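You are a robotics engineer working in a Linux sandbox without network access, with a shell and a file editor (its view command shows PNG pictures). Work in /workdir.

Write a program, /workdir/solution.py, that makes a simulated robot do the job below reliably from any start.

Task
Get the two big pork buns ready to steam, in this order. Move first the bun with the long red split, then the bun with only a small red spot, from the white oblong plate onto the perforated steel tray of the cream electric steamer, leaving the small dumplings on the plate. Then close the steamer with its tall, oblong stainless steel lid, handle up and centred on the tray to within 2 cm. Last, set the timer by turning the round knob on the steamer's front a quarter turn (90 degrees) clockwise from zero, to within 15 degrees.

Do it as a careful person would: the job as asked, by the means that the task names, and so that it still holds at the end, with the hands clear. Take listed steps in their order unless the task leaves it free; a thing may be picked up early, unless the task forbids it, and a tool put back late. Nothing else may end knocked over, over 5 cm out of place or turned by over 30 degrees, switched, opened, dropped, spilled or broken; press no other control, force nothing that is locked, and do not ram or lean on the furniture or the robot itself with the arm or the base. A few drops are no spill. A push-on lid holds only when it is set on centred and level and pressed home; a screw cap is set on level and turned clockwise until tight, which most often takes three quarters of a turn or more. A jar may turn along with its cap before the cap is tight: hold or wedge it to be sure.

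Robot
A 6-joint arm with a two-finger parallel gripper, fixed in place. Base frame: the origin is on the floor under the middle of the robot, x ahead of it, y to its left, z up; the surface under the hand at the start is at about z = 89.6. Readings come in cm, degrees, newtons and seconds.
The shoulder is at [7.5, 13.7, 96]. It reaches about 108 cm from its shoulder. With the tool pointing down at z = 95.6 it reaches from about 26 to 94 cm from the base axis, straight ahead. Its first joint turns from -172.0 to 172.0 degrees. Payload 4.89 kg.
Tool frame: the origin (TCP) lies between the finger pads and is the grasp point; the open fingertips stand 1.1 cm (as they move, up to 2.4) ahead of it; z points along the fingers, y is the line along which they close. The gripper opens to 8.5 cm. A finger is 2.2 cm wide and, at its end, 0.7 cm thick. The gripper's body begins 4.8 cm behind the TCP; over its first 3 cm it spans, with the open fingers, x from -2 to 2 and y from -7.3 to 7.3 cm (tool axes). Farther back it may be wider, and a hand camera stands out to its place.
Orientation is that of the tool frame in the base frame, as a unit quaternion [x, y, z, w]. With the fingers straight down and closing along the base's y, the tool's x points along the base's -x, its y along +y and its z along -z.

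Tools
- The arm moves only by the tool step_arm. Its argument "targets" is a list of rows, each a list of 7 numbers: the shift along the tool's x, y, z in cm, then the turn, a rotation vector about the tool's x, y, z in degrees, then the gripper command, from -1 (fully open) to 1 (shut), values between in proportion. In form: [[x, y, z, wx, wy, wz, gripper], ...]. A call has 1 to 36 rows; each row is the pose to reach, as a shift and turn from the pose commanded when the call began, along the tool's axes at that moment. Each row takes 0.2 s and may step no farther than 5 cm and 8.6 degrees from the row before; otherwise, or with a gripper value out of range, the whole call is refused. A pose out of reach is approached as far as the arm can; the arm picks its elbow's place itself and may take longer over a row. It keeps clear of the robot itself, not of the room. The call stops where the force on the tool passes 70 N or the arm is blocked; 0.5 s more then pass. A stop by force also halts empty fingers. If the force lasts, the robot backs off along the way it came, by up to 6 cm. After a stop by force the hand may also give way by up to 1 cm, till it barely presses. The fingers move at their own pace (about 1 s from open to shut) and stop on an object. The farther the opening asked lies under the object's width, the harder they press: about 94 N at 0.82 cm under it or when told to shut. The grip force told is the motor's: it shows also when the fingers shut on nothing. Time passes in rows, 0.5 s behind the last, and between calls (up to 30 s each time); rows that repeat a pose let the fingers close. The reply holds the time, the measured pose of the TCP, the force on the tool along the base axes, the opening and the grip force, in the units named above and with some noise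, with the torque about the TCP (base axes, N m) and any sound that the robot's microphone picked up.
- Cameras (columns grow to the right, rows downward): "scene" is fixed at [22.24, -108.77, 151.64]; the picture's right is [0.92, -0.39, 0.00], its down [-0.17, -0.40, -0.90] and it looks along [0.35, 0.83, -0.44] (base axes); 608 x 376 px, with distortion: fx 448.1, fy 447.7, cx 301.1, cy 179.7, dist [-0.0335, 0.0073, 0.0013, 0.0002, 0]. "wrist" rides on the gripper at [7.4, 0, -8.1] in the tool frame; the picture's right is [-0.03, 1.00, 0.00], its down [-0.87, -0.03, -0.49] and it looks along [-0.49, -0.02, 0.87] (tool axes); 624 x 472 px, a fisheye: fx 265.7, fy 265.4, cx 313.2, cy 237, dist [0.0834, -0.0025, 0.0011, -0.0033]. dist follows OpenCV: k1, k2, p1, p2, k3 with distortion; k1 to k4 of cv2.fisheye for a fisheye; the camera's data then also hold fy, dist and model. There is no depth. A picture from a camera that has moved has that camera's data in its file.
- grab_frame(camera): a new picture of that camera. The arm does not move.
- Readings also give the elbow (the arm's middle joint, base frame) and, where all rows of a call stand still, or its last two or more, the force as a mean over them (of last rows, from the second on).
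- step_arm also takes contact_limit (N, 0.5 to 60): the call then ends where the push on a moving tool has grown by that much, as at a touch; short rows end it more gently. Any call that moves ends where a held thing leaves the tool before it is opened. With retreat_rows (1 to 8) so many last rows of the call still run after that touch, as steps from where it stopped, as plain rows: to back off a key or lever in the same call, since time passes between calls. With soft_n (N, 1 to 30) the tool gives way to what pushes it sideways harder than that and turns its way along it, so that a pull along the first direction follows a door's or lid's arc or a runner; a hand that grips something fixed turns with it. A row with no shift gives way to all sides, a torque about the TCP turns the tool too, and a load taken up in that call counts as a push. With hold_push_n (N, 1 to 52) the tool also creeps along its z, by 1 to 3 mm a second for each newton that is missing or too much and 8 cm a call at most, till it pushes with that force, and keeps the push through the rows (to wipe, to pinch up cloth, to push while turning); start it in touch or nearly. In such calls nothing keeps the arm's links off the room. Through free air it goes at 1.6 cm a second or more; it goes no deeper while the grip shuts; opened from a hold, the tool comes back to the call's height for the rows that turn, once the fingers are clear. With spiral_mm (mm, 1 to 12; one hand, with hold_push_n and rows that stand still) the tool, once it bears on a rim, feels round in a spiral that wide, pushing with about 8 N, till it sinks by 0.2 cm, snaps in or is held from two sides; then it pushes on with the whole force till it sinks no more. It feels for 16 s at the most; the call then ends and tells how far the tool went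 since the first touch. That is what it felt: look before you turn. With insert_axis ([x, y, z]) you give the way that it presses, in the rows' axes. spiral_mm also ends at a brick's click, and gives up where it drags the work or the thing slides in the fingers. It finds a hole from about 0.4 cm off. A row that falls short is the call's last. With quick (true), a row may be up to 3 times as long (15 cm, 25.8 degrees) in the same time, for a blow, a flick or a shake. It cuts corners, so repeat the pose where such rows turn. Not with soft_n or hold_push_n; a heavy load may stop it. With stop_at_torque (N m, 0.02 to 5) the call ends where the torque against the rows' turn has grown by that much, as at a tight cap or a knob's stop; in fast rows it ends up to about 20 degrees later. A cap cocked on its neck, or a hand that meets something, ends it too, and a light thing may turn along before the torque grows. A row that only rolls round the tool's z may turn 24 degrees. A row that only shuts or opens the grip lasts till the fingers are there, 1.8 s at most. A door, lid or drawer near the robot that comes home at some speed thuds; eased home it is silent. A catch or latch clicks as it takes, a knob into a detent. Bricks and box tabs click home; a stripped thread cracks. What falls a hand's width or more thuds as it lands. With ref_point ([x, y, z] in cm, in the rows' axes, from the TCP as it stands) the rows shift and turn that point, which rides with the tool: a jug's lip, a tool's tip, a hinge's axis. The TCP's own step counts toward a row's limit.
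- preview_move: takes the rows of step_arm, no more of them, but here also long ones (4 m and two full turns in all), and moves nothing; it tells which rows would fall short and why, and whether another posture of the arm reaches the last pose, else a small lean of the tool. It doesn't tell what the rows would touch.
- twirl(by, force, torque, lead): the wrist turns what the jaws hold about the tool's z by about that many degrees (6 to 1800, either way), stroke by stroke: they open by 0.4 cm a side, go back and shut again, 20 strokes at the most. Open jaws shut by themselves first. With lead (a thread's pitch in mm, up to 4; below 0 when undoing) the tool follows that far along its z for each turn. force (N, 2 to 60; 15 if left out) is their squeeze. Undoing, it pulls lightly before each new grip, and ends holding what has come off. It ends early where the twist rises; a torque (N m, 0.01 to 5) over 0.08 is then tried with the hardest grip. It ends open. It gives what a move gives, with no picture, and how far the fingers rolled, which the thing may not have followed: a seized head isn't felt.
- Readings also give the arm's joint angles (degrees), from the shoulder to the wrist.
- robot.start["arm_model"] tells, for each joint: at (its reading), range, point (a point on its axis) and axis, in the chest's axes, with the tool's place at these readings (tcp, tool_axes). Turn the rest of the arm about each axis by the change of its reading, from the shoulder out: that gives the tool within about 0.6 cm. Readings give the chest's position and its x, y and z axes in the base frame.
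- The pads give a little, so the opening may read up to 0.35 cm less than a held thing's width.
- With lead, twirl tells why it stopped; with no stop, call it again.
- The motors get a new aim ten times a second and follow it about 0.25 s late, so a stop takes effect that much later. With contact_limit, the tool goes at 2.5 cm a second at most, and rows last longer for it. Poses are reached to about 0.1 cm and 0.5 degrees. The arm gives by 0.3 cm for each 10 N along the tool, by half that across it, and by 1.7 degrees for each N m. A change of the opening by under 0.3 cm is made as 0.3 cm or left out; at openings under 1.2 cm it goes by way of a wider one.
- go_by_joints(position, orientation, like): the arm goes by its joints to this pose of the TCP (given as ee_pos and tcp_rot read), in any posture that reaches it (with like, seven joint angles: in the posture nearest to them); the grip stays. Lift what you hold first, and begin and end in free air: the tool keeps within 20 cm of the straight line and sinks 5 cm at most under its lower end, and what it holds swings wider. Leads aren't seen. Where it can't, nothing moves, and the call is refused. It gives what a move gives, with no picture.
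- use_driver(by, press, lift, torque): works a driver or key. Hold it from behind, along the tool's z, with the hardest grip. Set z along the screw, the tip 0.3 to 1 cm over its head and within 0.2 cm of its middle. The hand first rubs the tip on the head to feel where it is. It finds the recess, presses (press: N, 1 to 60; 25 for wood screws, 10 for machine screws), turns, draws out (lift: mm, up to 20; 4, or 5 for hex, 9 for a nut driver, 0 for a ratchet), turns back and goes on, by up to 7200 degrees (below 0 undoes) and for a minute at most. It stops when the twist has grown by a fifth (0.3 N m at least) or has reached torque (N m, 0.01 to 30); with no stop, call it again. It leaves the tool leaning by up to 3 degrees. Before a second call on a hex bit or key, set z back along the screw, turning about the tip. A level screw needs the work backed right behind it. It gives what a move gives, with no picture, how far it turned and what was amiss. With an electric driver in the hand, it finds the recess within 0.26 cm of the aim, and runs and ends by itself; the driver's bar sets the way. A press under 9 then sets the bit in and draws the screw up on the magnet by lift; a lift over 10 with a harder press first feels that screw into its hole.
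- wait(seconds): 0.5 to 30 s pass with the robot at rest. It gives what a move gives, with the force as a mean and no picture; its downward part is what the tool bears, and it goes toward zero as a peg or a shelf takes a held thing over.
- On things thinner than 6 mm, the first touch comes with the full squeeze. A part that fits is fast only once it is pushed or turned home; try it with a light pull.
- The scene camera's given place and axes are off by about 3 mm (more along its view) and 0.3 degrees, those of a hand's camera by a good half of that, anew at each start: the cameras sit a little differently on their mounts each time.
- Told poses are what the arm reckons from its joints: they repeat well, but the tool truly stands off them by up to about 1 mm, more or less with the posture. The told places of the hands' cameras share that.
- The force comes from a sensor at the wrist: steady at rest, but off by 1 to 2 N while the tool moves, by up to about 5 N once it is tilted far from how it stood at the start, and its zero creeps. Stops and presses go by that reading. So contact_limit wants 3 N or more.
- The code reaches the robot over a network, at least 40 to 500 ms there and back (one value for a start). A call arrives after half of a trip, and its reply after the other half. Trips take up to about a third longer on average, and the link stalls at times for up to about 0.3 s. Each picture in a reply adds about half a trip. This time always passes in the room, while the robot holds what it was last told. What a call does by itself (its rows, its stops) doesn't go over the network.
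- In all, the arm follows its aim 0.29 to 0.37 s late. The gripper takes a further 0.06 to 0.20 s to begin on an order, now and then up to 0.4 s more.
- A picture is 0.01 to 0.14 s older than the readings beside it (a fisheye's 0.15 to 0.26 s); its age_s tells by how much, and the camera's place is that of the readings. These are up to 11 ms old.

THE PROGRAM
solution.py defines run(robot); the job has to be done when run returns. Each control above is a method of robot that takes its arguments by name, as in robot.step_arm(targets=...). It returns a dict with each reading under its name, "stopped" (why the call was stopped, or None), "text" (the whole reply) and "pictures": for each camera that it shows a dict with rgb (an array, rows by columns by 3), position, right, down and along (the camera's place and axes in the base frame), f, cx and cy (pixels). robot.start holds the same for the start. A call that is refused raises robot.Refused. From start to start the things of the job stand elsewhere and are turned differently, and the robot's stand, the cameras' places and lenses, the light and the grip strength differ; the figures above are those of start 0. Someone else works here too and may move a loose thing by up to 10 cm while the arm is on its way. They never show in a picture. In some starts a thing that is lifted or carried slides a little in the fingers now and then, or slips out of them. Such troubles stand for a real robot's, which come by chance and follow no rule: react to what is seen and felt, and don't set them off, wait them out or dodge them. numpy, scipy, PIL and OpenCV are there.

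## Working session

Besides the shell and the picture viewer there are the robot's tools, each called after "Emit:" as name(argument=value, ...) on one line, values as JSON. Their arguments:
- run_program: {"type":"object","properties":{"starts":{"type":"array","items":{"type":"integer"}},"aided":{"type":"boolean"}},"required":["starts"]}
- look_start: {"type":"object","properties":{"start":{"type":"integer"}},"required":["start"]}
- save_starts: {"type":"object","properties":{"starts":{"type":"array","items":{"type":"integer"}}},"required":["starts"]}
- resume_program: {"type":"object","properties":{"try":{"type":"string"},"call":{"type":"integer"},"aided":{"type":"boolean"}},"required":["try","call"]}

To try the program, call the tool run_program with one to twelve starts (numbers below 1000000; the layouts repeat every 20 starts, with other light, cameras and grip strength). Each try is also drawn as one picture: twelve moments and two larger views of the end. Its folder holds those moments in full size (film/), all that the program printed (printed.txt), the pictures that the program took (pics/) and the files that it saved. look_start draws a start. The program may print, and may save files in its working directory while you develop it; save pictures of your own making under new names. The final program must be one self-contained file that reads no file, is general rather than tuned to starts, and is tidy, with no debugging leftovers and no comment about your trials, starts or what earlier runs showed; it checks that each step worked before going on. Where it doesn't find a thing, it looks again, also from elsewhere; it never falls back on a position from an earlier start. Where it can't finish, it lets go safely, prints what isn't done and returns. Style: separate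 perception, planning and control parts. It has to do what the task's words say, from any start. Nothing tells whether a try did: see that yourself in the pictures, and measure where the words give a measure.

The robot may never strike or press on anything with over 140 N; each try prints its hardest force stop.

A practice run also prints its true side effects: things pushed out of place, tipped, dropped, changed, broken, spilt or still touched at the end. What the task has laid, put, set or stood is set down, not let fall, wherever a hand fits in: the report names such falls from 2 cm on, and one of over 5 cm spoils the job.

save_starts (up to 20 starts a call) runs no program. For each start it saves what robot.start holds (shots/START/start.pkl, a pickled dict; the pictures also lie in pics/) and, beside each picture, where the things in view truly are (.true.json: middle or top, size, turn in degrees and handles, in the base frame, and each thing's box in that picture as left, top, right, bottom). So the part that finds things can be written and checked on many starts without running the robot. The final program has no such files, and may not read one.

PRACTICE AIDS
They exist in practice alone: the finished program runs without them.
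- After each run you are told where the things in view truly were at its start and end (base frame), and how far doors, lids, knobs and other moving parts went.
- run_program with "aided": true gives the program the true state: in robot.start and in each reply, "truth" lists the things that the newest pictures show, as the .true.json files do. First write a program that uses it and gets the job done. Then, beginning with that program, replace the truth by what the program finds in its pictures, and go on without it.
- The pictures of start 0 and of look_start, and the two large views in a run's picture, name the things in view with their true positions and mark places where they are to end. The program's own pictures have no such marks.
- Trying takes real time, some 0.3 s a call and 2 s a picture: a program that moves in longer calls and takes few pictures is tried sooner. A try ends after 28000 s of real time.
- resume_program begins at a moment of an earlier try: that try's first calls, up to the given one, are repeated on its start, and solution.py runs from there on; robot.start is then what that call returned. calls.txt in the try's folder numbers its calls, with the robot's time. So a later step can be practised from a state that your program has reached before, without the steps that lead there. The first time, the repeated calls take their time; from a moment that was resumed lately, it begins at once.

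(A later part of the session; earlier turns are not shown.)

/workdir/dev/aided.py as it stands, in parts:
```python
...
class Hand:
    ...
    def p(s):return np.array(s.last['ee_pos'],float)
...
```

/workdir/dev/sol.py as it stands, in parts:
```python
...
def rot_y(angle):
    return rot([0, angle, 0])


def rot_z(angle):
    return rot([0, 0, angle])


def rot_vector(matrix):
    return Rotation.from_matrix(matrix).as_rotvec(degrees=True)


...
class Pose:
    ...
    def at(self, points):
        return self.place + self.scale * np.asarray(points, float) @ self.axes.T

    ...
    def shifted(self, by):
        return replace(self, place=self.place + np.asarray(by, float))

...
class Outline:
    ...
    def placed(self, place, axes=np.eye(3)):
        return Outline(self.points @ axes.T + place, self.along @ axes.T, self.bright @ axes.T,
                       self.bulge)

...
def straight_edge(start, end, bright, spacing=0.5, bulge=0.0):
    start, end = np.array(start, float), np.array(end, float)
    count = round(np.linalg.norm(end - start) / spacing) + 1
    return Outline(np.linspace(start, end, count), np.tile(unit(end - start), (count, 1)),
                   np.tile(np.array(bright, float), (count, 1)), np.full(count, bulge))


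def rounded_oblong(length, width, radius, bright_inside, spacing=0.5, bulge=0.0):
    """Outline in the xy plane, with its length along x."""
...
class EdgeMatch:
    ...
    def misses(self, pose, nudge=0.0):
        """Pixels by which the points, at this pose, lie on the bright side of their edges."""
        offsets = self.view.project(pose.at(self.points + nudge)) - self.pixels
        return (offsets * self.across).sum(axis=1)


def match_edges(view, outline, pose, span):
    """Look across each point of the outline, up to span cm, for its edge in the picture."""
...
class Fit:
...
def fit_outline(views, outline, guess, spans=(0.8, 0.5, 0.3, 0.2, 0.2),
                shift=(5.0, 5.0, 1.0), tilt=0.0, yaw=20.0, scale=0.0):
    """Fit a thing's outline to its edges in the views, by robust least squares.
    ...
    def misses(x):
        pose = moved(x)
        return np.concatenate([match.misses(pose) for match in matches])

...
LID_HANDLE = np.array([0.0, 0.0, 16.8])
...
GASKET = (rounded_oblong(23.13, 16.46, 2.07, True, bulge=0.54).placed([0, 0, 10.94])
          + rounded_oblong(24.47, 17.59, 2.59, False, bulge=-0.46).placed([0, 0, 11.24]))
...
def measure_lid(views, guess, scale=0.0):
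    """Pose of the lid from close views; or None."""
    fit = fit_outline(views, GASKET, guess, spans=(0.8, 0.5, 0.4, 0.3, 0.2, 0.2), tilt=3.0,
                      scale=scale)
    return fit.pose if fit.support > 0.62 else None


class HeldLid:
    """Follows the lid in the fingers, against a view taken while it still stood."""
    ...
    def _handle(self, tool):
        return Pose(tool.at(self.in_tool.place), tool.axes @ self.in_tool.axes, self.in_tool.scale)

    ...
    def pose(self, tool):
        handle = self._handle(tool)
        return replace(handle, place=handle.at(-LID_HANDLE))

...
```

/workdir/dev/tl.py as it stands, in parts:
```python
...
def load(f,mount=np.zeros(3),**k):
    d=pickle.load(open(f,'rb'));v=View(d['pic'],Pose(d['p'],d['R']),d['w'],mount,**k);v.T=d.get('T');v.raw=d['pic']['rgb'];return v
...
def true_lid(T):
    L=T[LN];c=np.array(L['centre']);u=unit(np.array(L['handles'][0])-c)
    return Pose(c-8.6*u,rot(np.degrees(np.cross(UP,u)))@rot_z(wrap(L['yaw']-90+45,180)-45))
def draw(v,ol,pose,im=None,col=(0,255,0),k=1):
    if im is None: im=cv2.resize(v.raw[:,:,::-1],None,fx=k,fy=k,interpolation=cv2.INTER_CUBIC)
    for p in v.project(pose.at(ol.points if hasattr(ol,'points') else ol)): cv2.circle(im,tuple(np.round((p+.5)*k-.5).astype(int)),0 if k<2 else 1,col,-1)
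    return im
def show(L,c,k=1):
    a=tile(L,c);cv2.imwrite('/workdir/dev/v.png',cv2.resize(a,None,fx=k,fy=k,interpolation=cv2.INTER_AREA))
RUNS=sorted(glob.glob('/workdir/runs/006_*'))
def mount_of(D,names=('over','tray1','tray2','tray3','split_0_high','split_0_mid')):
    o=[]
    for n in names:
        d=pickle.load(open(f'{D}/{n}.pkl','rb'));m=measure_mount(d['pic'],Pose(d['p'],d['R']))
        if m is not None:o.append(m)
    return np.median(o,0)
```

```bash
cd /workdir; ls . runs runs/006_* | head -120; cat runs/006_*2/log.txt | head -80
```

```text
.:
dev
pics
runs
shots
solution.py
start0

runs:
002_start3
003_start3
004_start3
005_start3
006_start10
006_start11
006_start17
006_start19
006_start2
006_start5

runs/006_start10:
calls.txt
film
film.png
k14.pkl
k5.pkl
k9.pkl
kend.pkl
kroll.pkl
kroll2.pkl
lid_0_above.pkl
lid_0_front.pkl
lid_0_grip.pkl
lid_0_hover.pkl
lid_0_near0.pkl
lid_0_off.pkl
lid_0_over.pkl
lid_0_seat.pkl
lid_0_up.pkl
log.txt
over.pkl
pics
printed.txt
round_0_done.pkl
round_0_front.pkl
round_0_high.pkl
round_0_hover.pkl
round_0_low0.pkl
round_0_mid.pkl
round_0_top.pkl
round_0_up.pkl
solution.py
split_0_done.pkl
split_0_front.pkl
split_0_high.pkl
split_0_hover.pkl
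split_0_low0.pkl
split_0_mid.pkl
split_0_top.pkl
split_0_up.pkl
tray1.pkl
tray2.pkl
tray3.pkl

runs/006_start11:
calls.txt
film
film.png
k14.pkl
k5.pkl
k9.pkl
kend.pkl
kroll.pkl
kroll2.pkl
lid_0_above.pkl
lid_0_front.pkl
lid_0_grip.pkl
lid_0_hover.pkl
lid_0_near0.pkl
lid_0_off.pkl
lid_0_over.pkl
lid_0_seat.pkl
lid_0_up.pkl
log.txt
over.pkl
pics
printed.txt
round_0_done.pkl
round_0_front.pkl
round_0_high.pkl
round_0_hover.pkl
round_0_low0.pkl
round_0_mid.pkl
round_0_top.pkl
round_0_up.pkl
solution.py
split_0_done.pkl
split_0_front.pkl
split_0_high.pkl
split_0_hover.pkl
split_0_low0.pkl
split_0_mid.pkl
split_0_top.pkl
split_0_up.pkl
tray1.pkl
tray2.pkl
tray3.pkl

runs/006_start17:
calls.txt
film
film.png
k14.pkl
k5.pkl
k9.pkl
kend.pkl
kroll.pkl
kroll2.pkl
lid_0_above.pkl
down t 26.4 [ 73.23 -34.19  92.93] F [-0.1, 0.5, 0.5] M [-0.08, -0.01, 0.0] w 7.24 ff 0.1
grip t 27.7 [ 73.24 -34.19  92.96] F [0.1, 0.4, 1.4] M [-0.07, 0.01, 0.0] w 4.49 ff 1.6
up t 29.6 [ 73.22 -34.22  96.89] F [0.2, -0.6, -0.5] M [0.08, 0.04, -0.01] w 4.49 ff 1.2
{'centre': [73.2, -34.3, 95.4]}
top t 32.1 [ 70.18 -34.2  109.08] F [0.1, 0.1, -0.9] M [-0.01, 0.0, -0.02] w 4.44 ff 1.7
{'centre': [92.8, -12.4, 105.1]}
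 t 38.3 [ 92.49 -12.36 106.76] F [-0.1, 0.1, 0.1] M [-0.03, -0.02, 0.0] w 4.44 ff 1.0
placed t 40.9 [ 92.51 -12.46 104.87] F [0.5, 0.1, 2.0] M [-0.02, 0.04, 0.0] w 4.49 ff 1.0
{'centre': [92.9, -12.5, 103.7]}
down t 55.3 [ 78.94 -34.73  92.72] F [0.0, -0.2, 0.5] M [0.02, 0.0, 0.0] w 6.64 ff 0.0
grip t 56.8 [ 78.94 -34.73  92.75] F [0.0, -0.2, 1.2] M [0.02, 0.0, -0.01] w 4.0 ff 2.0
up t 58.6 [ 78.17 -34.65  96.64] F [0.4, 0.5, -0.3] M [-0.08, 0.02, -0.05] w 3.92 ff 1.1
{'centre': [78.3, -34.7, 95.3]}
top t 61.2 [ 75.89 -34.73 109.07] F [0.4, -0.3, -0.8] M [0.03, 0.02, 0.01] w 3.92 ff 1.1
{'centre': [85.5, -12.0, 105.4]}
 t 66.6 [ 85.46 -11.96 106.79] F [0.3, 0.0, -0.1] M [0.01, 0.03, 0.0] w 3.92 ff 1.6
placed t 69.1 [ 85.52 -11.95 104.93] F [0.4, 0.3, 1.0] M [-0.03, 0.05, -0.02] w 3.92 ff 1.5
{'centre': [85.6, -12.0, 103.6]}
at handle t 85.1 [ 49.35 -66.14 106.23] F [0.4, 0.1, 0.2] M [-0.01, 0.07, -0.03] w 6.01 ff 0.1
shut t 87.0 [ 49.36 -66.13 106.21] F [0.8, 0.4, 0.4] M [0.07, -0.01, -0.01] w 2.24 ff 31.6
lift t 88.3 [ 49.3  -66.09 108.15] F [0.5, 0.6, -5.4] M [-0.12, 0.07, -0.05] w 2.24 ff 31.3
{'centre': [49.3, -66.2, 99.9], 'yaw': -5.0, 'tilt': 1}
lift t 91.3 [ 49.32 -66.15 124.79] F [0.3, 0.2, -4.9] M [-0.03, 0.03, -0.04] w 2.24 ff 32.2
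front t 97.0 [ 62.57 -10.29 124.98] F [-0.4, -0.3, -4.7] M [0.04, -0.09, 0.0] w 2.24 ff 31.3
{'centre': [62.2, -10.3, 115.9], 'yaw': 86.0, 'tilt': 5}
over t 100.6 [ 85.54 -11.95 124.85] F [-0.5, 0.1, -4.0] M [-0.02, -0.06, -0.03] w 2.24 ff 31.7
over t 103.2 [ 90.55 -12.36 121.43] F [-0.5, 0.0, -3.7] M [-0.05, -0.12, 0.0] w 2.24 ff 31.9
{'centre': [90.3, -12.4, 112.0], 'yaw': 86.0, 'tilt': 6}
stopped in row 9: the force on the tool changed by as much as was aske
seated t 106.8 [ 91.41 -12.36 119.92] F [-4.5, -0.9, 0.4] M [0.14, -0.01, 0.07] w 2.24 ff 31.4
{'centre': [91.4, -12.4, 110.5], 'yaw': 86.0, 'tilt': 4} [ 90.5  -12.3  102.05]
{'centre': [90.8, -12.4, 109.7], 'yaw': 86.0, 'tilt': 0}
[-34.1, -8.5, 0.0, 118.3, 8.3, -60.3, -5.9]
rolled t 122.9 [69.92 -7.11 96.81] F [-0.1, -0.5, 0.0] M [0.01, -0.08, 0.0] w 5.52 ff 0.0
in t 125.5 [73.21 -7.33 96.82] F [-0.5, -0.5, 0.8] M [0.03, 0.02, 0.0] w 5.52 ff 0.1
 t 127.4 [73.2  -7.31 96.77] F [-0.9, 2.3, 0.4] M [0.03, -0.02, -0.03] w 3.08 ff 18.6
a-15 t 129.9 [73.2  -7.43 96.79] F [-0.7, 3.2, 0.8] M [-0.04, 0.18, 0.22] w 3.08 ff 18.1
a15 t 132.4 [73.18 -7.52 96.83] F [-0.9, 2.3, 0.7] M [-0.07, 0.13, 0.26] w 3.08 ff 18.6
a45 t 134.7 [73.2  -7.63 96.76] F [-2.6, 1.4, 0.1] M [-0.08, -0.01, -0.11] w 3.08 ff 18.4
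{'centre': [74.9, -7.6, 96.7], 'now': 90.1}
```

View /workdir/start0/pics/000_scene.png

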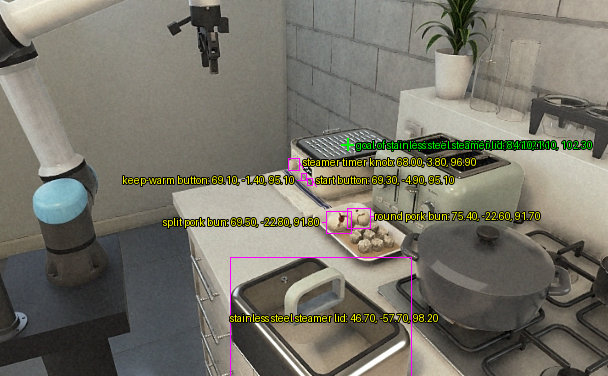

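View /workdir/start0/pics/000_wrist.png

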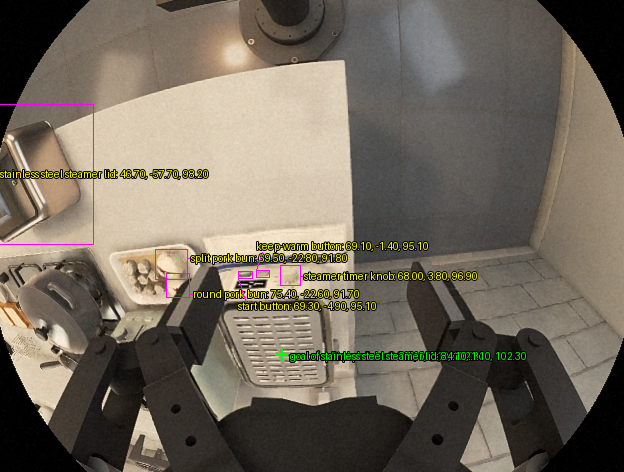

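```bash
cd /workdir; D=runs/006_start2; python3 dev/mont.py 3 $D/split_0_high.pkl $D/split_0_mid.pkl $D/split_0_low0.pkl $D/split_0_up.pkl $D/split_0_top.pkl $D/split_0_hover.pkl $D/round_0_low0.pkl $D/round_0_up.pkl $D/round_0_hover.pkl; cat dev/mont.py; python3 -c "
import cv2;print(cv2.imread('dev/v.png').shape)"
```

```text
import sys,pickle,cv2,numpy as np
def tile(L,c):
    h=max(i.shape[0] for i in L);w=max(i.shape[1] for i in L)
    L=[cv2.copyMakeBorder(i if i.ndim==3 else cv2.cvtColor(i,cv2.COLOR_GRAY2BGR),0,h-i.shape[0],0,w-i.shape[1],0) for i in L]
    while len(L)%c:L.append(np.zeros_like(L[0]))
    return np.vstack([np.hstack(L[j:j+c]) for j in range(0,len(L),c)])
if __name__=='__main__':
    c=int(sys.argv[1]);L=[]
    for f in sys.argv[2:]:
        im=pickle.load(open(f,'rb'))['pic']['rgb'][:,:,::-1].copy() if f.endswith('pkl') else cv2.imread(f)
        cv2.putText(im,'/'.join(f.split('/')[-2:])[:-4],(5,18),0,0.55,(0,255,255),2);L.append(im)
    cv2.imwrite('/workdir/dev/v.png',tile(L,c))
(1416, 1872, 3)
```

View /workdir/dev/v.png

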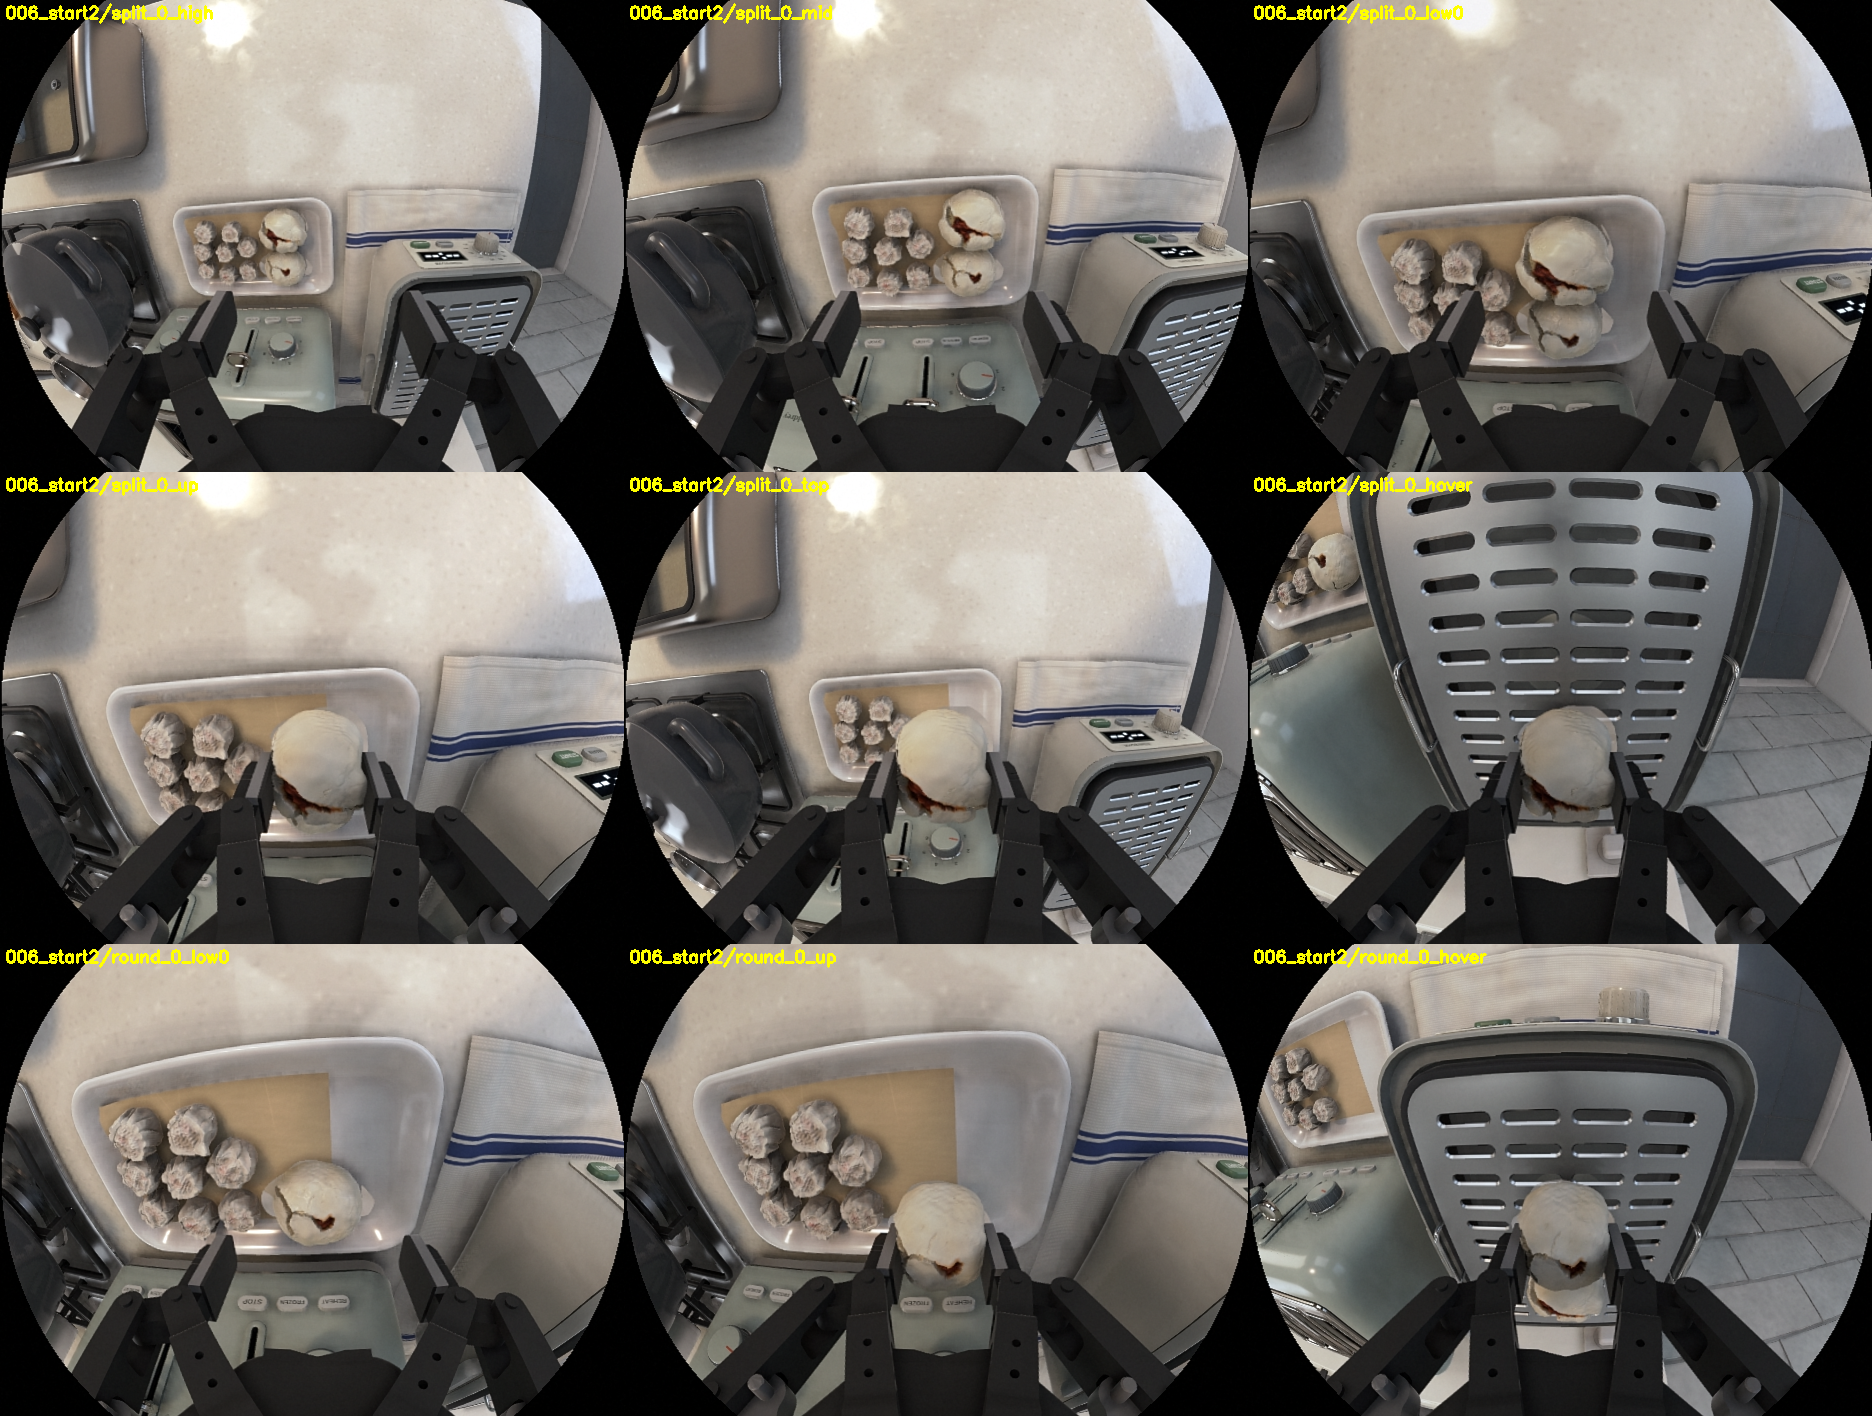

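```bash
cd /workdir; D=runs/006_start2; E=runs/006_start10; python3 dev/mont.py 3 $D/lid_0_grip.pkl $D/lid_0_front.pkl $D/lid_0_hover.pkl $E/lid_0_grip.pkl $E/lid_0_front.pkl $E/lid_0_hover.pkl; grep -h -E "^(down|grip|up|top|placed| t)" runs/006_*/log.txt | awk '{print $1,$(NF-2),$NF}' | tr '\n' ';'; echo; for d in runs/006_*; do echo $d; grep -A9 "^shut" $d/log.txt | cut -c1-120 | grep -v "^over"; done
```

```text
down 7.24 0.0;grip 4.08 2.1;up 4.08 1.4;top 4.08 1.4;t 4.08 1.4;placed 4.08 1.7;down 6.65 0.0;grip 3.93 1.4;up 3.93 0.6;top 3.93 1.4;t 3.93 1.8;placed 3.93 1.3;t 3.08 49.6;down 7.24 0.0;grip 4.48 1.9;up 4.44 1.1;top 4.44 1.8;t 4.44 1.1;placed 4.44 1.0;down 6.64 0.1;grip 3.92 1.6;up 3.92 0.9;top 3.92 0.9;t 3.92 0.5;placed 3.92 1.1;t 3.08 17.3;down 7.23 0.2;grip 4.44 1.6;up 4.44 1.3;top 4.44 1.1;t 4.44 1.3;placed 4.44 0.9;down 6.63 0.1;grip 3.69 2.2;up 3.69 1.2;top 3.69 0.9;t 3.69 1.5;placed 3.69 2.0;t 3.09 31.8;down 7.23 0.0;grip 4.47 1.8;up 4.45 1.3;top 4.45 0.9;t 4.45 0.7;placed 4.47 1.0;down 6.63 0.0;grip 3.77 2.0;up 3.72 1.3;top 3.72 1.4;t 3.72 0.8;placed 3.72 1.0;t 3.07 18.9;down 7.24 0.1;grip 4.49 1.6;up 4.49 1.2;top 4.44 1.7;t 4.44 1.0;placed 4.49 1.0;down 6.64 0.0;grip 4.0 2.0;up 3.92 1.1;top 3.92 1.1;t 3.92 1.6;placed 3.92 1.5;t 3.08 18.6;down 7.25 0.1;grip 4.44 1.3;up 4.44 1.0;top 4.44 1.3;t 4.44 1.0;placed 4.44 1.5;down 6.65 0.0;grip 3.72 2.5;up 3.72 1.1;top 3.72 1.2;t 3.72 0.9;placed 3.72 1.4;t 3.07 46.0;
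runs/006_start10
shut t 101.0 [ 53.18 -41.43 105.98] F [-1.0, 3.1, 0.0] M [-0.38, -0.32, 0.24] w 2.24 ff 85.2
lift t 102.7 [ 53.21 -41.44 107.95] F [0.4, 0.7, -17.7] M [-0.07, 0.04, -0.07] w 2.24 ff 85.7
{'centre': [53.1, -41.5, 99.7], 'yaw': 6.0, 'tilt': 1}
lift t 106.0 [ 53.19 -41.47 124.7 ] F [-0.1, 0.3, -18.5] M [-0.07, -0.04, -0.05] w 2.24 ff 86.1
front t 111.9 [ 63.17   1.82 124.8 ] F [-1.2, 0.2, -18.0] M [-0.05, -0.21, -0.01] w 2.24 ff 85.8
{'centre': [63.2, 1.8, 116.6], 'yaw': 95.0, 'tilt': 0}
{'centre': [90.9, 4.5, 112.9], 'yaw': 96.0, 'tilt': 1}
stopped in row 17: the force on the tool changed by as much as was ask
runs/006_start11
shut t 94.2 [ 52.91 -46.81 107.34] F [0.6, 0.7, 0.1] M [-0.06, 0.48, -0.13] w 2.24 ff 46.7
lift t 95.7 [ 52.92 -46.85 109.35] F [-0.4, 0.2, -7.8] M [-0.07, -0.05, -0.03] w 2.24 ff 46.6
{'centre': [52.9, -47.0, 101.3], 'yaw': -1.0, 'tilt': 0}
lift t 98.9 [ 52.9  -46.79 126.14] F [0.1, -0.6, -8.0] M [0.02, 0.04, -0.06] w 2.24 ff 46.5
front t 104.9 [ 59.3    2.08 126.09] F [0.3, -0.7, -7.2] M [0.08, 0.0, 0.01] w 2.24 ff 47.1
{'centre': [59.3, 2.0, 118.0], 'yaw': 94.0, 'tilt': 0}
{'centre': [87.4, 3.9, 114.5], 'yaw': 94.0, 'tilt': 0}
stopped in row 17: the force on the tool changed by as much as was ask
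runs/006_start17
shut t 88.7 [ 46.45 -28.35 106.66] F [-0.4, 0.6, 0.7] M [-0.23, -0.34, 0.21] w 2.25 ff 74.0
lift t 90.1 [ 46.49 -28.33 108.65] F [0.0, -0.1, -7.9] M [-0.01, -0.05, 0.03] w 2.25 ff 73.7
{'centre': [46.5, -28.3, 100.5], 'yaw': -1.0, 'tilt': 0}
lift t 93.1 [ 46.49 -28.4  125.46] F [-0.5, 0.4, -7.8] M [-0.07, -0.13, 0.06] w 2.25 ff 73.4
front t 98.8 [ 59.89  -3.28 125.49] F [-0.1, -0.3, -8.5] M [0.02, -0.05, 0.03] w 2.25 ff 73.9
{'centre': [59.9, -3.2, 117.4], 'yaw': 89.0, 'tilt': 0}
{'centre': [87.9, -3.9, 113.8], 'yaw': 89.0, 'tilt': 0}
stopped in row 17: the force on the tool changed by as much as was ask
runs/006_start19
shut t 105.2 [ 49.35 -26.37 107.46] F [0.0, -0.9, 1.3] M [0.26, 0.01, 0.07] w 2.24 ff 38.1
lift t 107.2 [ 49.35 -26.43 109.42] F [-0.9, -0.9, -9.1] M [0.15, -0.1, 0.04] w 2.24 ff 37.9
{'centre': [49.3, -26.4, 101.3], 'yaw': -5.0, 'tilt': 1}
lift t 110.7 [ 49.37 -26.39 126.25] F [-1.1, -1.5, -9.5] M [0.2, -0.15, 0.05] w 2.24 ff 37.4
front t 116.9 [ 62.13  -2.07 126.15] F [-1.2, 0.7, -10.4] M [-0.1, -0.23, -0.04] w 2.24 ff 37.8
{'centre': [62.1, -2.2, 118.0], 'yaw': 91.0, 'tilt': 1}
{'centre': [90.1, -1.9, 114.7], 'yaw': 91.0, 'tilt': 0}
stopped in row 17: the force on the tool changed by as much as was ask
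runs/006_start2
shut t 87.0 [ 49.36 -66.13 106.21] F [0.8, 0.4, 0.4] M [0.07, -0.01, -0.01] w 2.24 ff 31.6
lift t 88.3 [ 49.3  -66.09 108.15] F [0.5, 0.6, -5.4] M [-0.12, 0.07, -0.05] w 2.24 ff 31.3
{'centre': [49.3, -66.2, 99.9], 'yaw': -5.0, 'tilt': 1}
lift t 91.3 [ 49.32 -66.15 124.79] F [0.3, 0.2, -4.9] M [-0.03, 0.03, -0.04] w 2.24 ff 32.2
front t 97.0 [ 62.57 -10.29 124.98] F [-0.4, -0.3, -4.7] M [0.04, -0.09, 0.0] w 2.24 ff 31.3
{'centre': [62.2, -10.3, 115.9], 'yaw': 86.0, 'tilt': 5}
{'centre': [90.3, -12.4, 112.0], 'yaw': 86.0, 'tilt': 6}
stopped in row 9: the force on the tool changed by as much as was aske
runs/006_start5
shut t 98.0 [ 56.58 -29.76 106.04] F [0.1, 0.1, 1.3] M [0.4, -0.09, 0.29] w 2.23 ff 93.2
lift t 99.5 [ 56.51 -29.76 107.97] F [0.8, 0.4, -11.6] M [-0.06, 0.12, -0.02] w 2.23 ff 92.7
{'centre': [56.5, -29.7, 99.8], 'yaw': 6.0, 'tilt': 1}
lift t 102.6 [ 56.57 -29.79 124.77] F [0.9, 0.1, -11.5] M [-0.02, 0.11, 0.0] w 2.23 ff 92.4
front t 108.3 [ 62.09  -3.62 124.67] F [-0.2, -0.8, -11.2] M [0.06, 0.03, 0.04] w 2.23 ff 92.7
{'centre': [62.0, -3.7, 116.5], 'yaw': 95.0, 'tilt': 1}
{'centre': [89.7, -0.7, 113.1], 'yaw': 96.0, 'tilt': 1}
stopped in row 16: the force on the tool changed by as much as was ask
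```

View /workdir/dev/v.png

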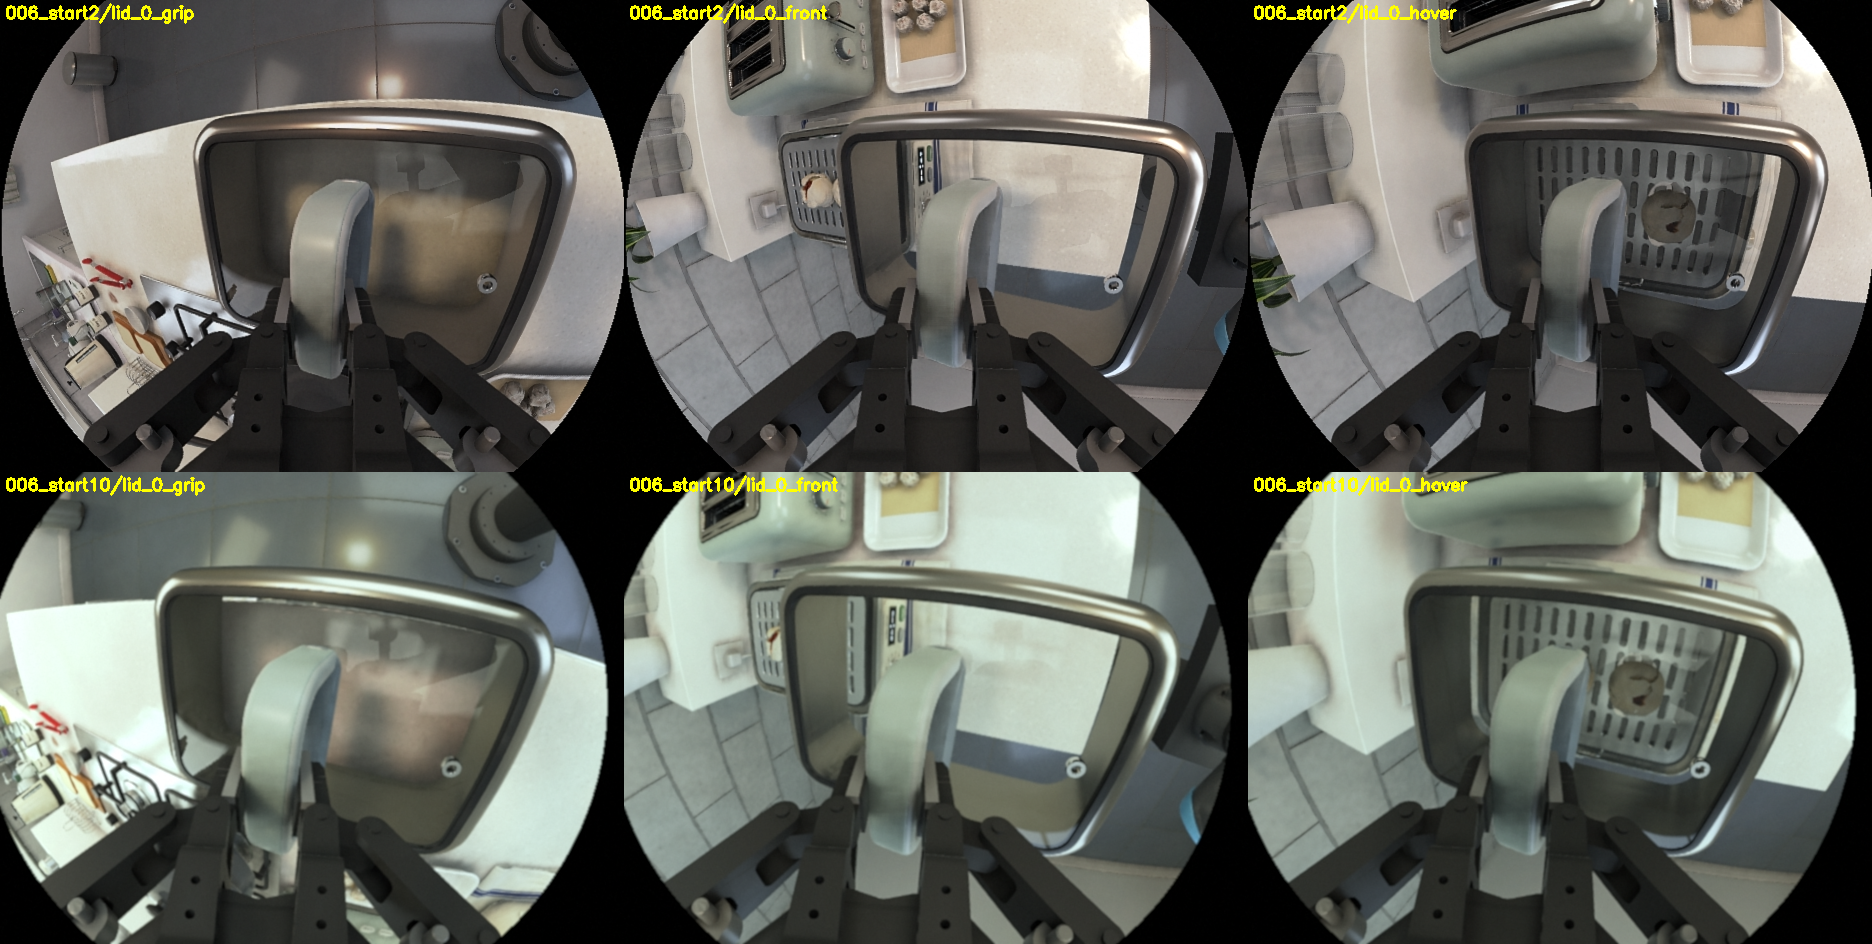

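```bash
cd /workdir/dev; cat > t14.py <<'E'
from tl import *
L=[]
for D in RUNS:
    m=mount_of(D)
    for n in ('front','hover'):
        v=load(f'{D}/lid_0_{n}.pkl',m);P=true_lid(v.T)
        F=rounded_oblong(27.6,19.6,3.0,True)
        mt=match_edges(v,F,P,0.6)
        ms=mt.misses(P);sl=(mt.misses(P,0.01*F.bright)-ms)/0.01
        o=[]
        for b in ([1,0,0],[-1,0,0],[0,-1,0]):
            s=(F.bright@b>.99)&(mt.weights>.5)
            o.append('%d %.2f'%(s.sum(),np.median((ms/sl)[s]) if s.any() else 0))
        print(D[-7:],n,o)
        if n=='front':L.append(draw(v,F,P,k=1)[60:420,120:620])
show(L,3)
E
python3 t14.py
```

```text
start10 front ['29 -0.13', '25 0.12', '0 0.00']
start10 hover ['28 0.05', '29 0.31', '16 0.41']
start11 front ['29 -0.53', '27 -0.28', '0 0.00']
start11 hover ['27 0.03', '29 0.23', '14 0.07']
start17 front ['28 -0.23', '26 -0.46', '0 0.00']
start17 hover ['27 0.07', '29 0.26', '8 0.01']
start19 front ['28 -0.48', '24 -0.07', '0 0.00']
start19 hover ['29 -0.15', '29 0.43', '19 0.28']
_start2 front ['4 -0.33', '27 -0.79', '0 0.00']
_start2 hover ['29 0.06', '13 -0.07', '23 0.01']
_start5 front ['27 -0.28', '22 -0.25', '0 0.00']
_start5 hover ['29 0.03', '29 0.37', '19 0.30']
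```

View /workdir/dev/v.png

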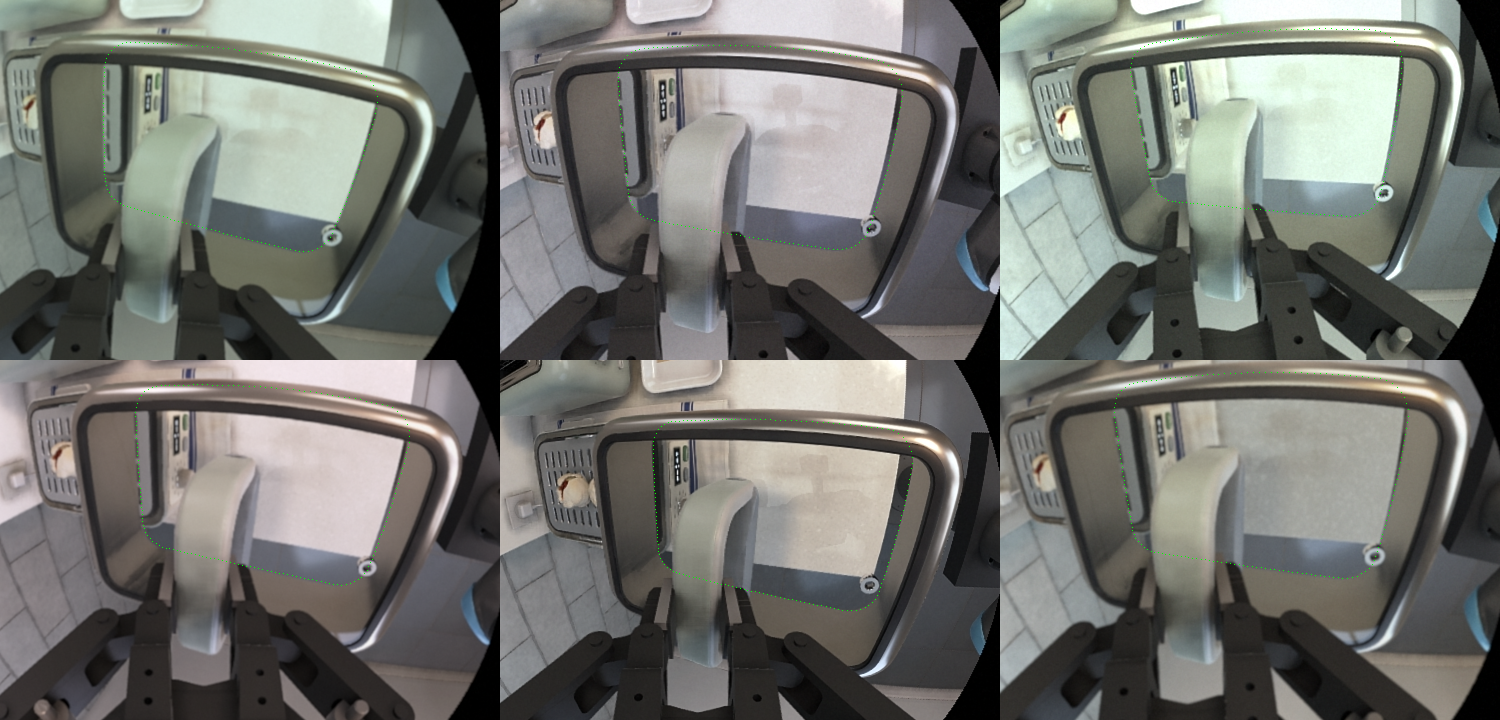

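```bash
cd /workdir/dev; cat > t15.py <<'E'
from tl import *
import sol
FOOT=straight_edge([-13.8,-5,0],[-13.8,6,0],[1,0,0],0.2)
for D in RUNS:
    m=mount_of(D)
    vs=[load(f'{D}/lid_0_{n}.pkl',m) for n in ('above','near0','grip')]
    P=true_lid(vs[0].T)
    lid=measure_lid(vs[:2],P.shifted([.3,.3,.2]))
    v=load(f'{D}/lid_0_hover.pkl',m);Q=true_lid(v.T)
    print(D[-7:],'stand',lid.place-P.place,'true tilt',rot_vector(Q.axes@rot_z(-Q.yaw)))
    def rep(tag,p,s=0): print('    ',tag,p.place-Q.place,rot_vector(p.axes@Q.axes.T),'%.2f'%s)
    H=HeldLid(vs[2],lid);rep('dead ',H.pose(v.tool))
    g=H._handle(v.tool)
    for tag,ol,sh in (('ref  ',H.outline,.01),('ref+f',H.outline+FOOT.placed(-LID_HANDLE),.01),('ref+F',H.outline+FOOT.placed(-LID_HANDLE),.3),('mod+F',(GASKET+FOOT).placed(-LID_HANDLE),.3)):
        gs=[replace(g.shifted(s*v.tool.axes[:,2]),axes=g.axes@rot_y(a)) for a in (0,-4,4) for s in (0,1)]
        f=max((fit_outline([v],ol,x,shift=(sh,1,1),tilt=5.,yaw=2.) for x in gs),key=lambda f:f.support)
        rep(tag,replace(f.pose,place=f.pose.at(-LID_HANDLE)),f.support)
E
python3 t15.py
```

```text
start10 stand [ 0.12  0.03 -0.02] true tilt [-0.69  0.69  0.  ]
     dead  [0.04 0.15 0.07] [ 0.44  0.18 -0.15] 0.00
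     ref   [-0.11  0.07  0.06] [ 0.09  0.67 -0.16] 0.80
     ref+f [-0.05  0.16  0.03] [ 0.54  0.44 -0.08] 0.82
     ref+F [-0.09  0.09  0.  ] [ 0.27 -0.35 -0.18] 0.85
     mod+F [0.01 0.08 0.09] [ 0.11  0.18 -0.28] 0.84
start11 stand [-0.07  0.14 -0.04] true tilt [-0.    0.69 -0.  ]
     dead  [-0.06 -0.03 -0.05] [-0.42 -0.14 -0.09] 0.00
     ref   [-0.15 -0.13 -0.03] [-0.92  0.18 -0.05] 0.87
     ref+f [-0.1  -0.11 -0.05] [-0.78 -0.03 -0.02] 0.87
     ref+F [-0.13 -0.1  -0.07] [-0.69 -0.64 -0.01] 0.89
     mod+F [-0.05 -0.02  0.08] [-0.27 -0.51 -0.07] 0.83
start17 stand [-0.13  0.04  0.09] true tilt [0.  0.7 0. ]
     dead  [ 0.08 -0.21  0.06] [-0.62 -0.14  0.46] 0.00
     ref   [-0.08 -0.15  0.2 ] [-0.55  0.43  0.24] 0.81
     ref+f [-0.01 -0.24  0.12] [-0.96  0.17  0.23] 0.84
     ref+F [-0.06 -0.16  0.15] [-0.59 -0.49  0.23] 0.83
     mod+F [-0.05 -0.1   0.13] [-0.37 -0.41 -0.01] 0.82
start19 stand [-0.03  0.02  0.02] true tilt [-0.7  0.7  0. ]
     dead  [ 0.15  0.03 -0.02] [-0.01 -0.23  0.14] 0.00
     ref   [ 0.09 -0.05  0.02] [-0.54 -0.05 -0.22] 0.87
     ref+f [ 0.12  0.   -0.01] [-0.31 -0.15 -0.18] 0.84
     ref+F [ 0.1  -0.02 -0.01] [-0.44 -0.48 -0.19] 0.90
     mod+F [0.12 0.03 0.02] [-0.11 -0.35 -0.23] 0.87
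_start2 stand [-0.01 -0.11 -0.07] true tilt [ 0.69  5.56 -0.01]
     dead  [ 1.22 -0.08  1.1 ] [-0.46 -6.35 -0.18] 0.00
     ref   [-0.    0.01 -0.07] [-0.01 -1.04 -0.1 ] 0.86
     ref+f [-0.1  -0.01  0.05] [-0.13 -0.68 -0.13] 0.81
     ref+F [-0.05  0.    0.02] [ 0.03 -0.07 -0.1 ] 0.89
     mod+F [-0.    0.02  0.04] [ 0.22  0.43 -0.09] 0.88
_start5 stand [0.15 0.07 0.12] true tilt [-0.   0.7 -0. ]
     dead  [-0.    0.14  0.09] [0.06 0.44 0.08] 0.00
     ref   [-0.02  0.    0.17] [-0.63  0.47 -0.15] 0.87
     ref+f [0.04 0.12 0.12] [-0.04  0.29 -0.04] 0.81
     ref+F [0.   0.01 0.12] [-0.52 -0.23 -0.12] 0.90
     mod+F [ 0.04 -0.04  0.12] [-0.73  0.03 -0.17] 0.83
```

```bash
cd /workdir; cat shots/3/pics/*scene.true.json | tr -d ' \n' | cut -c1-1800; echo; cat runs/006_start2/printed.txt | head; python3 - <<'E'
import pickle,numpy as np
for i in range(20):
    s=pickle.load(open(f'/workdir/shots/{i}/start.pkl','rb'));print(i,s['ee_pos'],s['chest position'],s['joint angles'][:2],end=' | ')
print(s.keys());print(s['arm_model'])
E
```

```text
{"time_s":0.0,"things":[{"name":"splitporkbun","centre":[63.9,-34.7,91.4],"corners":[[66.9,-34.4,90.9],[63.1,-31.9,90.2],[61.0,-35.1,91.1],[65.0,-37.9,91.3]],"top_z":93.4,"box":[268,234,300,263]},{"name":"steamingtray","top":[82.3,-13.6,101.8],"size":[16.8,25.4],"yaw":84.0},{"name":"roundporkbun","centre":[69.7,-35.5,91.2],"corners":[[71.9,-37.5,90.9],[71.5,-33.1,90.9],[67.4,-33.5,90.9],[68.2,-38.0,90.3]],"top_z":93.2,"box":[243,228,275,253]},{"name":"stainlesssteelsteamerlid","centre":[36.7,-71.0,97.7],"size":[20.2,28.2,17.2],"yaw":-7.0,"tilt":0,"foot_top_z":[89.1,106.3],"handles":[[36.7,-71.0,105.9]],"box":[399,129,518,239]},{"name":"steamertimerknob","centre":[66.9,-8.2,96.4],"handles":[[66.6,-8.1,96.4]],"moves":"turns","axis":[0.99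,-0.12,0.0],"pivot":[67.9,-8.3,96.4],"now":0.0,"shut_open":[0.0,270.0],"box":[176,291,201,317]},{"name":"startbutton","centre":[66.7,-17.0,94.6],"moves":"slides","axis":[0.99,-0.12,0.0],"now":-0.0,"shut_open":[0.0,0.2],"box":[216,275,228,289]},{"name":"keep-warmbutton","centre":[67.1,-13.5,94.6],"moves":"slides","axis":[0.99,-0.12,0.0],"now":-0.0,"shut_open":[0.0,0.2],"box":[202,287,214,300]}]}

0 [46.56, 8.98, 126.65] [0.01, -0.01, 95.99] [-6.3, -10.3] | 1 [39.23, -20.12, 130.14] [0.02, -0.0, 95.99] [-51.5, -12.2] | 2 [33.01, -20.5, 130.64] [-0.01, 0.0, 96.02] [-60.4, -18.3] | 3 [39.06, -24.64, 127.48] [0.01, -0.0, 95.99] [-55.8, -10.5] | 4 [37.06, -29.52, 128.86] [-0.0, 0.0, 95.99] [-61.8, -7.5] | 5 [36.51, 13.2, 133.3] [-0.0, 0.02, 96.0] [-0.4, -17.5] | 6 [46.74, -8.14, 126.22] [-0.0, 0.0, 96.01] [-30.1, -10.6] | 7 [43.99, 17.68, 124.73] [0.01, -0.01, 96.01] [6.3, -10.7] | 8 [36.7, -12.71, 131.45] [-0.01, -0.01, 96.0] [-46.3, -18.8] | 9 [38.24, -6.67, 129.86] [0.02, -0.0, 96.01] [-35.7, -20.2] | 10 [38.55, 4.52, 131.71] [0.01, 0.01, 95.99] [-16.1, -19.0] | 11 [38.16, -7.19, 131.86] [0.0, -0.02, 96.0] [-36.7, -18.8] | 12 [33.11, -33.95, 126.87] [0.02, -0.01, 95.99] [-69.4, -7.8] | 13 [31.59, 22.7, 131.09] [0.01, -0.01, 96.0] [18.4, -17.8] | 14 [24.82, -40.44, 122.09] [-0.0, -0.0, 96.0] [-82.5, -7.9] | 15 [38.17, -6.88, 132.23] [-0.02, -0.02, 96.0] [-36.1, -18.7] | 16 [32.09, -34.92, 132.28] [0.02, -0.02, 96.02] [-71.1, -4.4] | 17 [36.59, 12.9, 129.83] [0.01, -0.0, 95.99] [-0.9, -19.8] | 18 [43.87, -17.95, 125.41] [0.01, -0.01, 96.0] [-44.0, -10.4] | 19 [45.0, -33.39, 126.3] [-0.0, 0.01, 95.99] [-55.7, 3.1] | dict_keys(['stopped', 'text', 'time', 'ee_pos', 'tcp_rot', 'ft_force', 'moment', 'grip_width', 'finger_force', 'joint angles', 'elbow', 'chest position', 'chest axes',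 'pictures', 'arm_model'])
{'at': [-55.73, 3.13, 0.0, 68.9, 71.95, 90.02, -55.77], 'range': [[-170.0, 170.0], [-95.0, 112.0], [0.0, 0.0], [2.0, 164.0], [-66.0, 273.0], [-170.0, 170.0], [-175.0, 175.0]], 'point': [[6.0, 0.0, 0.0], [17.4, 7.77, 0.0], [17.4, 7.77, 0.0], [7.88, -1.52, 42.44], [28.88, -32.33, 54.53], [39.38, -25.18, 54.53], [45.0, -33.44, 44.52]], 'axis': [[0.0, 0.0, 1.0], [0.8264, 0.5631, 0.0], [0.0, 0.0, 0.0], [0.8264, 0.5631, 0.0], [-0.8264, -0.5631, 0.0], [-0.5631, 0.8264, 0.0014], [-0.001, 0.0009, -1.0]], 'slides': [False, False, False, False, False, False, False], 'tcp': [44.98, -33.42, 30.32], 'tool_axes': [[-1.0, -0.0007, 0.001], [-0.0007, 1.0, 0.0009], [-0.001, 0.0009, -1.0]]}
```

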